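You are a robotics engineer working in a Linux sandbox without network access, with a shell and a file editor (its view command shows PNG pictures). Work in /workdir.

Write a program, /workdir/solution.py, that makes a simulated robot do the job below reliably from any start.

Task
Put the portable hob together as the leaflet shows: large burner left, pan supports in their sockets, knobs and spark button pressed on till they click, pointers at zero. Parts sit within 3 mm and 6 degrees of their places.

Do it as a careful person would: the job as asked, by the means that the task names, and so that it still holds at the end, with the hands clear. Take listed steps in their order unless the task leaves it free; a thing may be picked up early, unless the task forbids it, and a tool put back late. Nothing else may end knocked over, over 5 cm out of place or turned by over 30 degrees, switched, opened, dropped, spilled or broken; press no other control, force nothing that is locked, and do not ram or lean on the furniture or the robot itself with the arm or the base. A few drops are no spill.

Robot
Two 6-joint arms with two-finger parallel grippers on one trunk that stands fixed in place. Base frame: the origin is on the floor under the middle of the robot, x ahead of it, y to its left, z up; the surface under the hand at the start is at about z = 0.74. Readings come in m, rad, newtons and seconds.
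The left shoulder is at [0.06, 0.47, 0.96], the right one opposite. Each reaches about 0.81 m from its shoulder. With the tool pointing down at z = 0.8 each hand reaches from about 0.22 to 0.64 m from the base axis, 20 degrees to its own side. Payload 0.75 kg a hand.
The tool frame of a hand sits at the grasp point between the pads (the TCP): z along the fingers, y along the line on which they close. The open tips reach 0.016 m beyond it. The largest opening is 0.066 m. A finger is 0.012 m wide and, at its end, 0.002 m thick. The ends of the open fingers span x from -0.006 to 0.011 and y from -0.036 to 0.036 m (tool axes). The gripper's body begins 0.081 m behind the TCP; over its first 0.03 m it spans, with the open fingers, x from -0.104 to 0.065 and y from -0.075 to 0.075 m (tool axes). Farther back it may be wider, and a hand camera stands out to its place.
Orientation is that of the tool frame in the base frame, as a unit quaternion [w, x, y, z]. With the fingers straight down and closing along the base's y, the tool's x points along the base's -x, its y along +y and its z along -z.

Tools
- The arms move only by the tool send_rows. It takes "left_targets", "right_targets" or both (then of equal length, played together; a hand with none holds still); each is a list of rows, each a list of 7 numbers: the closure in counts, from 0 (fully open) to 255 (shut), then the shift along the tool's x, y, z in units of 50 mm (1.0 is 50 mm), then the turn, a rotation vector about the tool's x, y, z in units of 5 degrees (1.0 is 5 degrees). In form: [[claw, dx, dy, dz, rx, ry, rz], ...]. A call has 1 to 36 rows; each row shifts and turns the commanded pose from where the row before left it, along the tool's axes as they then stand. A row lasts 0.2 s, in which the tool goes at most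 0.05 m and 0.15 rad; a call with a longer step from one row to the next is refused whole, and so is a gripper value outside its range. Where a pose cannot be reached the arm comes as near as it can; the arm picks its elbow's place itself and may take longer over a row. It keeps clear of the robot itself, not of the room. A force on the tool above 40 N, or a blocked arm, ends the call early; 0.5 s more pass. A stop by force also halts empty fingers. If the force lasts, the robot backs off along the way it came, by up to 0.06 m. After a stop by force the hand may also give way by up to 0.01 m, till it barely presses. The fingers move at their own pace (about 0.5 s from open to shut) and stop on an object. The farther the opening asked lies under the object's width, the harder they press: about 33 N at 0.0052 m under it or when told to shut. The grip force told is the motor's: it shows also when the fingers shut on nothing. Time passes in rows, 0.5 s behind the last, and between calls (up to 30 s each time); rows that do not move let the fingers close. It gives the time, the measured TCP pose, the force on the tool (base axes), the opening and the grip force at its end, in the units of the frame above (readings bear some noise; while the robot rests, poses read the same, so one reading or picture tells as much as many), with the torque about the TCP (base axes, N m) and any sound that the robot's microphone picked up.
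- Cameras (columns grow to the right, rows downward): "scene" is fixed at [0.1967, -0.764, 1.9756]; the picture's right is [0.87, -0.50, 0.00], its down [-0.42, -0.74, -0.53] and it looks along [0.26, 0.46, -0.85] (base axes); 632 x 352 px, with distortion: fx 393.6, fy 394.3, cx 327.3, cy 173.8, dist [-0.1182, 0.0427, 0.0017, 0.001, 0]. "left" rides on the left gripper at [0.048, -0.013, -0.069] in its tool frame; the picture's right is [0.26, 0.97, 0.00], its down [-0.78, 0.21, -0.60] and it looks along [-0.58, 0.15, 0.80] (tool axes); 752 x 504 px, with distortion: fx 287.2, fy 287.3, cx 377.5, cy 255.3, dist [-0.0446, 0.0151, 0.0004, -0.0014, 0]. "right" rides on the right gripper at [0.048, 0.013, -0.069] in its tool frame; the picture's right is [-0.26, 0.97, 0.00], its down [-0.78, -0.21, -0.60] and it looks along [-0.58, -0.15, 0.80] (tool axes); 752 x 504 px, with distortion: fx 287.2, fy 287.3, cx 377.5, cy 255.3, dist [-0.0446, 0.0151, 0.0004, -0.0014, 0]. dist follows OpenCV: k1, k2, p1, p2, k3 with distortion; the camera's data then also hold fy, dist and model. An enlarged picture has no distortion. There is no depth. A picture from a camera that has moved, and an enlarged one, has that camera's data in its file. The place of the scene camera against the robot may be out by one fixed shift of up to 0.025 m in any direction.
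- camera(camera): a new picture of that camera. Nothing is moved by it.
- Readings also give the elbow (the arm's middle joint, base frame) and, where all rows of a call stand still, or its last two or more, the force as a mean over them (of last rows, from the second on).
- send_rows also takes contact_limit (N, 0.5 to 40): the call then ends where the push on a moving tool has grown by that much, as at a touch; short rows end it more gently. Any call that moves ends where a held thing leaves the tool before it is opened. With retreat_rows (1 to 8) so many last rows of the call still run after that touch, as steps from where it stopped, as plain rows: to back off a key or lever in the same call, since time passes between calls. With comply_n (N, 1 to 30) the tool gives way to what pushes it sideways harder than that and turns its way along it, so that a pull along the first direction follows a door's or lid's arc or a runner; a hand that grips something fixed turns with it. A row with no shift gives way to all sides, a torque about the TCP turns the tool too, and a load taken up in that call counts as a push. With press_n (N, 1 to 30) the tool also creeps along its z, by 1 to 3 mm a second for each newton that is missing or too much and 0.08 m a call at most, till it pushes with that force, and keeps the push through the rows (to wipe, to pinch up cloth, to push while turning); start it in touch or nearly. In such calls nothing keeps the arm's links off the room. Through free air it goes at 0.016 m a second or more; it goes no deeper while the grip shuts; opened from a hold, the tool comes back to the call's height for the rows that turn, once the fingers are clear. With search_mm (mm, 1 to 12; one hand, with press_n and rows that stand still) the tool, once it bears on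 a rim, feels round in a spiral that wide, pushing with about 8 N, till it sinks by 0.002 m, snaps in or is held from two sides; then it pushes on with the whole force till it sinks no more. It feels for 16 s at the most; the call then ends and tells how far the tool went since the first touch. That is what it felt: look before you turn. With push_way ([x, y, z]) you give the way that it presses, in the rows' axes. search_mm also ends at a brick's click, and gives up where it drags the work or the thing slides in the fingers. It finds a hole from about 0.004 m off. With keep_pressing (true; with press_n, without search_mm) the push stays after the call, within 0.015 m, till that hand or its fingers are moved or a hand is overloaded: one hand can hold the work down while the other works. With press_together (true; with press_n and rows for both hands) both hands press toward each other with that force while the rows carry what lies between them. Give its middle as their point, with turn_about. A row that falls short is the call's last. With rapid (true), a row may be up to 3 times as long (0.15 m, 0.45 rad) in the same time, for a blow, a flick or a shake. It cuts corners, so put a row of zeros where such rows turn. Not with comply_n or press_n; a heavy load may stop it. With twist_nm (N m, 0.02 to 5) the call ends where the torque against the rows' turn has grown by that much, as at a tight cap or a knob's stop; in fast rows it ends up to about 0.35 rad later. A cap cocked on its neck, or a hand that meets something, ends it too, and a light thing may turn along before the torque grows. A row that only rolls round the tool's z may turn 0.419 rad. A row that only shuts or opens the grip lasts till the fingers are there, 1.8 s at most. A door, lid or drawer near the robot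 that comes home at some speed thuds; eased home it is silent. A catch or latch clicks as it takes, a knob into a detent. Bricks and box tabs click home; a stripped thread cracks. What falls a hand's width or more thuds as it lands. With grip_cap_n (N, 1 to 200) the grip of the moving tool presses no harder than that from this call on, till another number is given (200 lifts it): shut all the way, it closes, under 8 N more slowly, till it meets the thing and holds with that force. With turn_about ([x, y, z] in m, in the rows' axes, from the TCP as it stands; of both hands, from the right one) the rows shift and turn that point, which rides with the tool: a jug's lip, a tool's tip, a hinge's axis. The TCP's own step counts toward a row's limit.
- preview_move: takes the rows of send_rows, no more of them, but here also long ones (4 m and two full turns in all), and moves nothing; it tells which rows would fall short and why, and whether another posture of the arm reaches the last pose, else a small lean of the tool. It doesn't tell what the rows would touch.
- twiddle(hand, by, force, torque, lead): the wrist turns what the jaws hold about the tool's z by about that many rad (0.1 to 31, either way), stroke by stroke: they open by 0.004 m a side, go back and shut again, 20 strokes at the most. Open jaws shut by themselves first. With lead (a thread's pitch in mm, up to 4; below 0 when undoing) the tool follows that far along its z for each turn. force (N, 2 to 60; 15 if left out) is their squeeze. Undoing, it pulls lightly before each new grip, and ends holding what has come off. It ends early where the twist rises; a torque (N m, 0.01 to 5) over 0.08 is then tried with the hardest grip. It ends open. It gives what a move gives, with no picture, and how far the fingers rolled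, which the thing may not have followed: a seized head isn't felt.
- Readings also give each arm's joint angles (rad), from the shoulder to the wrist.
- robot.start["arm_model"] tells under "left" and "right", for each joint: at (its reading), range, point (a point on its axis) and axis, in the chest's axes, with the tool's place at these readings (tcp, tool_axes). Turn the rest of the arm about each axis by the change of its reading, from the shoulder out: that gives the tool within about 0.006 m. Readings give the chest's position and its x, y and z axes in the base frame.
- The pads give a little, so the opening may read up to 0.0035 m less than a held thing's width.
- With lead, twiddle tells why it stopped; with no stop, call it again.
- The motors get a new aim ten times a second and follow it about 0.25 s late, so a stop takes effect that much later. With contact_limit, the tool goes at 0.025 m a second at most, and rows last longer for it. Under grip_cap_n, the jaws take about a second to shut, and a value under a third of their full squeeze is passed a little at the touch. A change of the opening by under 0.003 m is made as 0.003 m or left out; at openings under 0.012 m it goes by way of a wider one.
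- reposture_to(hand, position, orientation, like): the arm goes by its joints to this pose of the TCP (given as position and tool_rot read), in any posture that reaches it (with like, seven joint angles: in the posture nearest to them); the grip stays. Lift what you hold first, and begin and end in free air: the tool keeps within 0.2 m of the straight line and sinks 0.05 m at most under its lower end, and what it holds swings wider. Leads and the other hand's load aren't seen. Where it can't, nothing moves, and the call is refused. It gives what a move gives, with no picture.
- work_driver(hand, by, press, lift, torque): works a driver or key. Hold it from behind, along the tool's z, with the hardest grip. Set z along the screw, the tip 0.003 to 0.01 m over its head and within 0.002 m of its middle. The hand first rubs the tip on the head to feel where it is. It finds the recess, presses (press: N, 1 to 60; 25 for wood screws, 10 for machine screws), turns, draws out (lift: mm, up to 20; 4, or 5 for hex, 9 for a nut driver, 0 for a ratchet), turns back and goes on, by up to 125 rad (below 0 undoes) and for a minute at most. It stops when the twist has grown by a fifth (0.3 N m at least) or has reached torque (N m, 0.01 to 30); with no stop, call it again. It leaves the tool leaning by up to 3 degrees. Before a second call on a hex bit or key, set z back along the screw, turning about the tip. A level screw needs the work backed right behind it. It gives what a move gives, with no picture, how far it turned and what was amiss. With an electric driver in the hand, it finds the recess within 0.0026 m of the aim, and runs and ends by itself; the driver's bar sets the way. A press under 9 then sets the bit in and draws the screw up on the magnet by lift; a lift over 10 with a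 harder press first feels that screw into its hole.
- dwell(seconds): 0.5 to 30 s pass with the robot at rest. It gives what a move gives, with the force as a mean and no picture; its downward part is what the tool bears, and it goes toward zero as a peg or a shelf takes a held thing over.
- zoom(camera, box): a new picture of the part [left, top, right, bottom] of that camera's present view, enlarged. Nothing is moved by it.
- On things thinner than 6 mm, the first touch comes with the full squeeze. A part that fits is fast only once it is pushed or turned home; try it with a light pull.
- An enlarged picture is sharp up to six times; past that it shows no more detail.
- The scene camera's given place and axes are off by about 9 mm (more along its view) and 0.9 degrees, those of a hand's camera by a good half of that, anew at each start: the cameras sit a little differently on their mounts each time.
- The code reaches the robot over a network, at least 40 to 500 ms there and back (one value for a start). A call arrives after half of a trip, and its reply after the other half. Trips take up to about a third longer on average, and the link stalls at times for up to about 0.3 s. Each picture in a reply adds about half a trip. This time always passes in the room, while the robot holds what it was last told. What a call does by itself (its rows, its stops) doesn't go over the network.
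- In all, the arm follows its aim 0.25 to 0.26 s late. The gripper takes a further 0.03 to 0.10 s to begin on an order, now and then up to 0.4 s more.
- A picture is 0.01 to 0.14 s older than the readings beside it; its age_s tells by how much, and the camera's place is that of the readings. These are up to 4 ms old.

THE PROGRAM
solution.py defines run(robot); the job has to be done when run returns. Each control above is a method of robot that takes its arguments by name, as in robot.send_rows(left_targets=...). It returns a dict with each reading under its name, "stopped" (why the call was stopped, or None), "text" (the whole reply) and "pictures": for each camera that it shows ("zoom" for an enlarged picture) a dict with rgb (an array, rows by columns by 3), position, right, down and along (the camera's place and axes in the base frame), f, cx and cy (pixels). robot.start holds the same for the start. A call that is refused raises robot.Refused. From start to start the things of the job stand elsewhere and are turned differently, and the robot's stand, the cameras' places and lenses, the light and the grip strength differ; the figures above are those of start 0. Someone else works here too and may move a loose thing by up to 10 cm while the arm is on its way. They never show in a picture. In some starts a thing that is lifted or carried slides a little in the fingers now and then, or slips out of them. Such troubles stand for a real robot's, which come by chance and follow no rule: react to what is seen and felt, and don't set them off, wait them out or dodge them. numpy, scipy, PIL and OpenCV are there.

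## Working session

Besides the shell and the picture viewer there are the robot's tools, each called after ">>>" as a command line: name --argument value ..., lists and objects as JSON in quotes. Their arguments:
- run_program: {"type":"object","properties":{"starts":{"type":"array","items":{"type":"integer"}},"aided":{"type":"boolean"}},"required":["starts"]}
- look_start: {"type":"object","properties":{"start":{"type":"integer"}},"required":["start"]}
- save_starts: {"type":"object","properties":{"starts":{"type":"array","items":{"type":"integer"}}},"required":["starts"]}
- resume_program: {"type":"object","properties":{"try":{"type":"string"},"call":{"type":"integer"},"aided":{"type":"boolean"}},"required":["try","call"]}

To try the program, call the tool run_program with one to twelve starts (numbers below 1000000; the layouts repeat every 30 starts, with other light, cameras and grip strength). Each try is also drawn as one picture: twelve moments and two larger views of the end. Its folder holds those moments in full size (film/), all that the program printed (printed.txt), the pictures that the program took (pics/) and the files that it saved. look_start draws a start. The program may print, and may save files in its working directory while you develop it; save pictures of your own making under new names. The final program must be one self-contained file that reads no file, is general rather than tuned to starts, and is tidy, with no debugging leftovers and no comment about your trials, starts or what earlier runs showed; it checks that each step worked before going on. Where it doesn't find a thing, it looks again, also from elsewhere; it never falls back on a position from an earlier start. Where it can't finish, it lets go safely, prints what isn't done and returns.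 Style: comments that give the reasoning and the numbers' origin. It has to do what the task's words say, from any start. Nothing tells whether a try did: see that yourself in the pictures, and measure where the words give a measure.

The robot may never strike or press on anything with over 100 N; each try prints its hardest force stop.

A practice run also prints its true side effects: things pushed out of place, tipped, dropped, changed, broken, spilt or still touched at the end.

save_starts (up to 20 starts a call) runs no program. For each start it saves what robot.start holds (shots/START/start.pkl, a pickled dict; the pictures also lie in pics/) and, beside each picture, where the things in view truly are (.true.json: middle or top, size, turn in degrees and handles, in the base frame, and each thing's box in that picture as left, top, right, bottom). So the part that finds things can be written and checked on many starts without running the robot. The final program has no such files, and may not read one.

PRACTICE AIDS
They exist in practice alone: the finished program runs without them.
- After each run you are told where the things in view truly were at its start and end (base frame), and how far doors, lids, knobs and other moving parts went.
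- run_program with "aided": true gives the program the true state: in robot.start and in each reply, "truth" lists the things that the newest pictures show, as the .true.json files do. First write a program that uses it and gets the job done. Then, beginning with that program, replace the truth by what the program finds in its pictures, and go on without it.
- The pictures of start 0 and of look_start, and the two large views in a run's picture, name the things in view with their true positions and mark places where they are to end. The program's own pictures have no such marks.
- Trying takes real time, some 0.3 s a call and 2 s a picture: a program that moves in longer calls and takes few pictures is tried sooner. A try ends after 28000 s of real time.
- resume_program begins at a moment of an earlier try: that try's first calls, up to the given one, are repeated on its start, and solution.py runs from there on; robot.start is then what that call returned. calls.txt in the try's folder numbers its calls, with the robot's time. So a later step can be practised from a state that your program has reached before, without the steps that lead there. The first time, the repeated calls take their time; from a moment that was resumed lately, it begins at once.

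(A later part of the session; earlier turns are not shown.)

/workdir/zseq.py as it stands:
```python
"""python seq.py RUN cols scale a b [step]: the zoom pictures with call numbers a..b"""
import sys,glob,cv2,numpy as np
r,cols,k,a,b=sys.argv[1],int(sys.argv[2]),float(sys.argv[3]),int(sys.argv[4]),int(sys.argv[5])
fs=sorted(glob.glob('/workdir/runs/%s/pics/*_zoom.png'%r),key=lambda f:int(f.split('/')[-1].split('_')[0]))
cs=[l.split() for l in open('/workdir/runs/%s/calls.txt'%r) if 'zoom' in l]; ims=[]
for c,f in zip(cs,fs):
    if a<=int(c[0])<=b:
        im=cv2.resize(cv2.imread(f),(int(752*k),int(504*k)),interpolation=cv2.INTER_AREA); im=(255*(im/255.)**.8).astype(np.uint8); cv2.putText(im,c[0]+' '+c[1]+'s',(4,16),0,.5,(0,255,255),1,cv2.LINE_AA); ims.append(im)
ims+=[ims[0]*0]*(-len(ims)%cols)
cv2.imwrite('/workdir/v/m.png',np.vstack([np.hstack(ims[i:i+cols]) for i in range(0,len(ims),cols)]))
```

View /workdir/runs/032_start127/film.png

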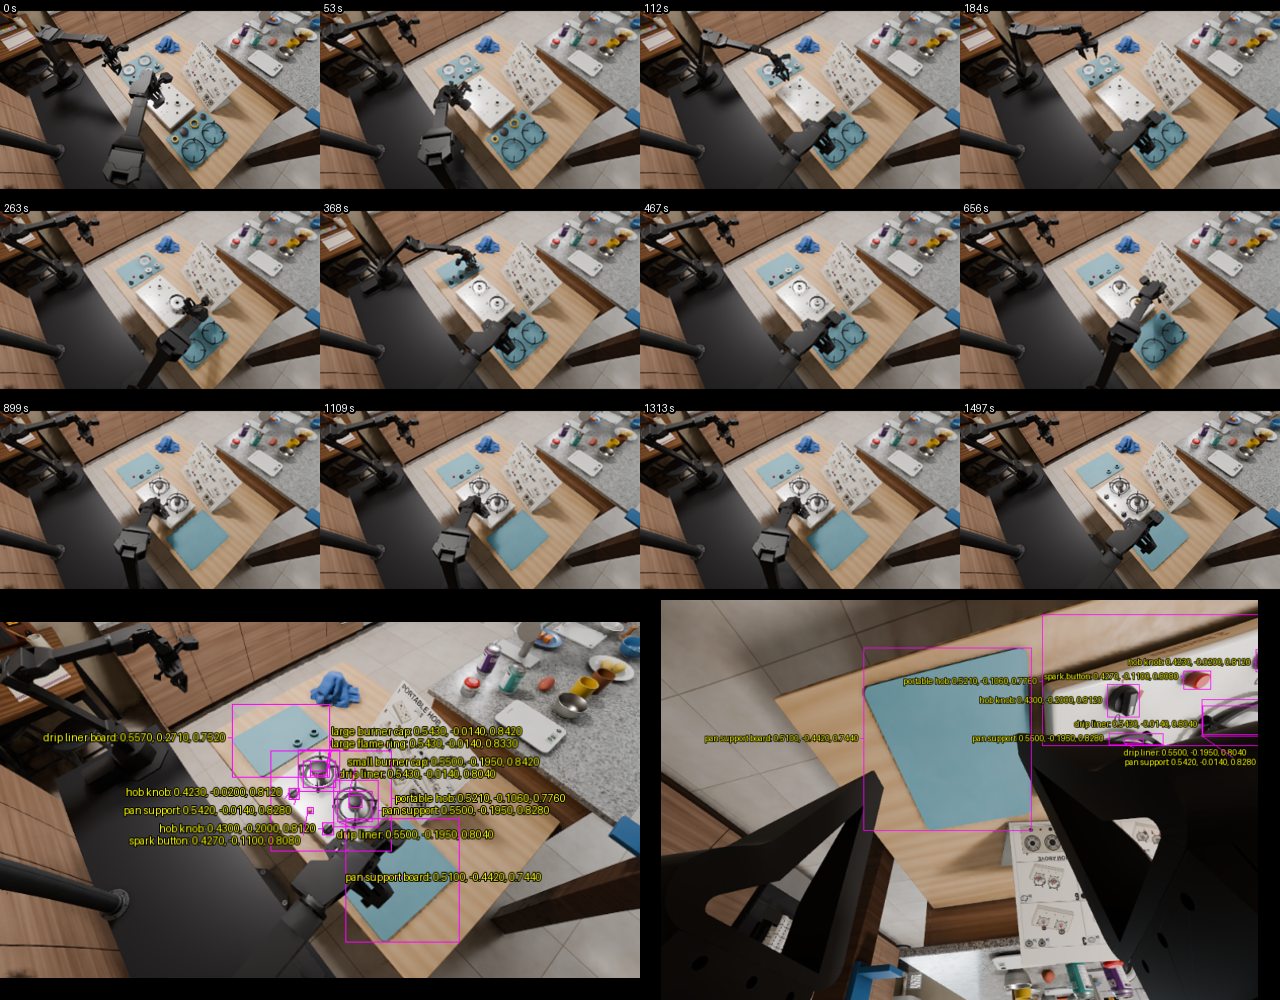

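```bash
cd /workdir && awk '$2>850 && $2<1340 && /zoom/{printf "%s(%s) ",$1,$2}' runs/032_start127/calls.txt; echo; python zseq.py 032_start127 5 0.4 348 408
```

```text
325(852.4) 327(855.0) 333(869.1) 335(871.9) 337(874.8) 339(878.5) 341(881.7) 343(884.6) 346(889.9) 348(892.9) 350(895.8) 352(899.7) 354(902.7) 356(905.6) 359(910.7) 361(913.9) 363(916.7) 365(920.5) 368(925.7) 370(928.7) 372(931.5) 374(935.5) 376(938.5) 378(941.7) 381(947.1) 383(950.3) 385(953.2) 387(957.0) 390(962.0) 392(965.2) 394(968.0) 396(971.8) 406(1002.3) 408(1006.6) 410(1015.4) 412(1024.5) 414(1033.5) 418(1055.1) 420(1057.7) 425(1069.2) 427(1072.4) 429(1075.3) 431(1079.2) 434(1084.5) 436(1087.8) 438(1090.8) 440(1094.5) 442(1097.5) 444(1100.5) 447(1105.9) 449(1109.1) 451(1112.0) 453(1116.0) 456(1121.1) 458(1124.3) 460(1127.2) 462(1131.2) 465(1136.3) 467(1139.6) 469(1142.4) 471(1146.4) 474(1151.5) 476(1154.6) 478(1157.7) 480(1161.3) 490(1191.5) 492(1196.2) 494(1206.0) 496(1217.1) 498(1230.1) 502(1257.3) 504(1260.0) 509(1271.0) 511(1274.0) 513(1276.8) 515(1280.7) 518(1285.8) 520(1288.9) 522(1291.9) 524(1295.8) 526(1299.0) 528(1302.0) 531(1307.4) 533(1310.6) 535(1313.6) 537(1317.7) 540(1322.9) 542(1326.1) 544(1329.0) 546(1333.0) 548(1336.2) 550(1339.2) 
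```

View /workdir/v/m.png

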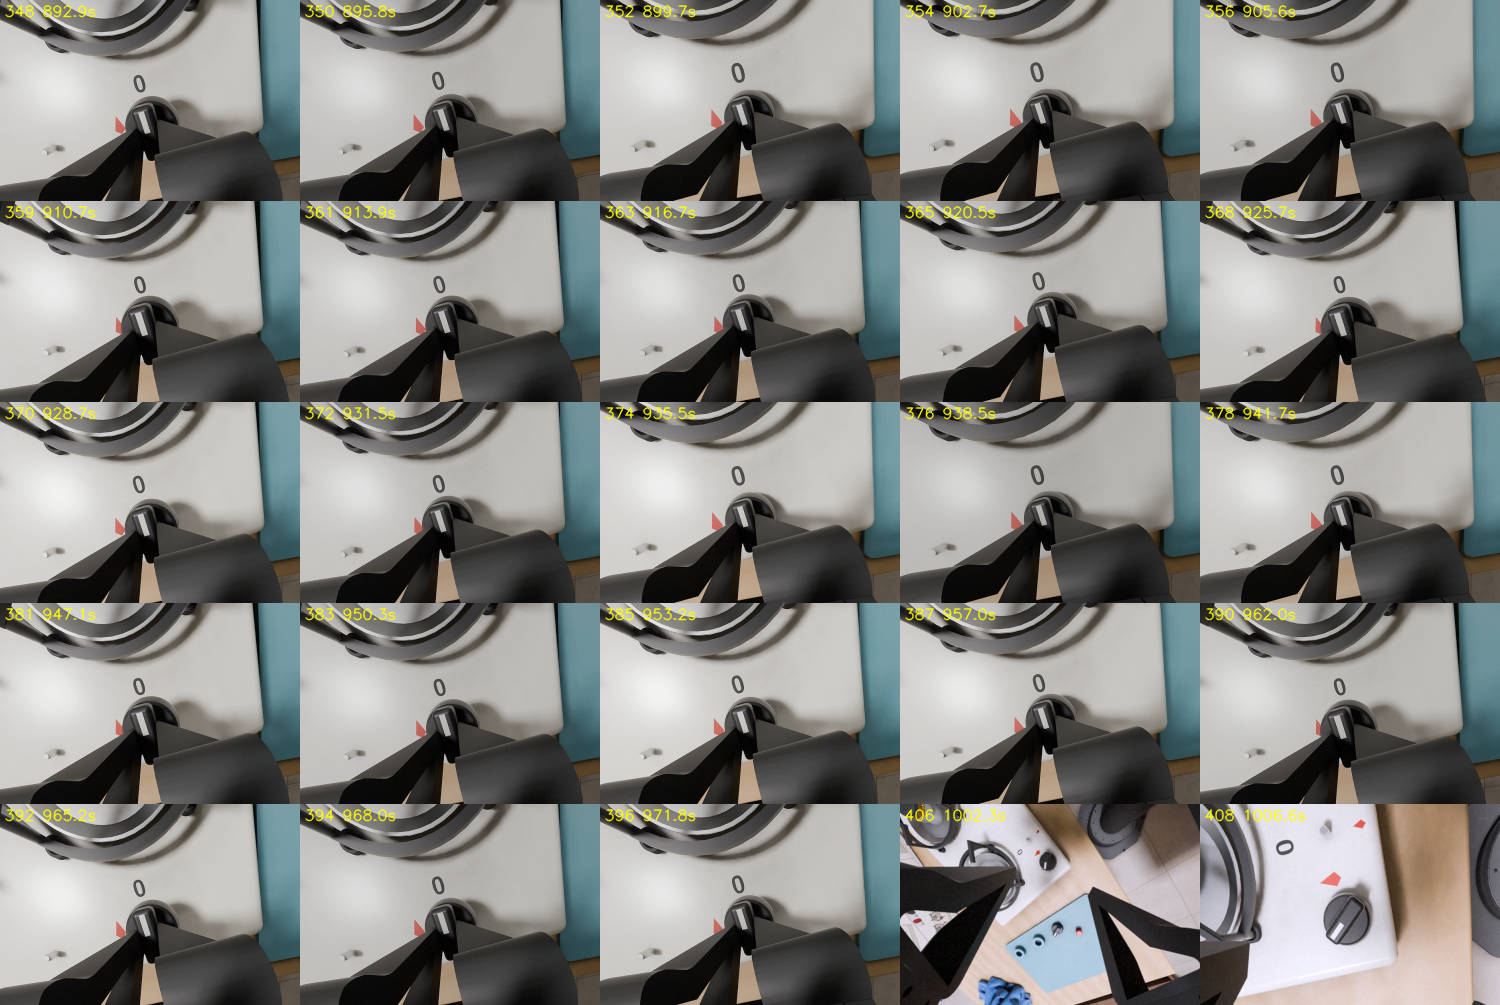

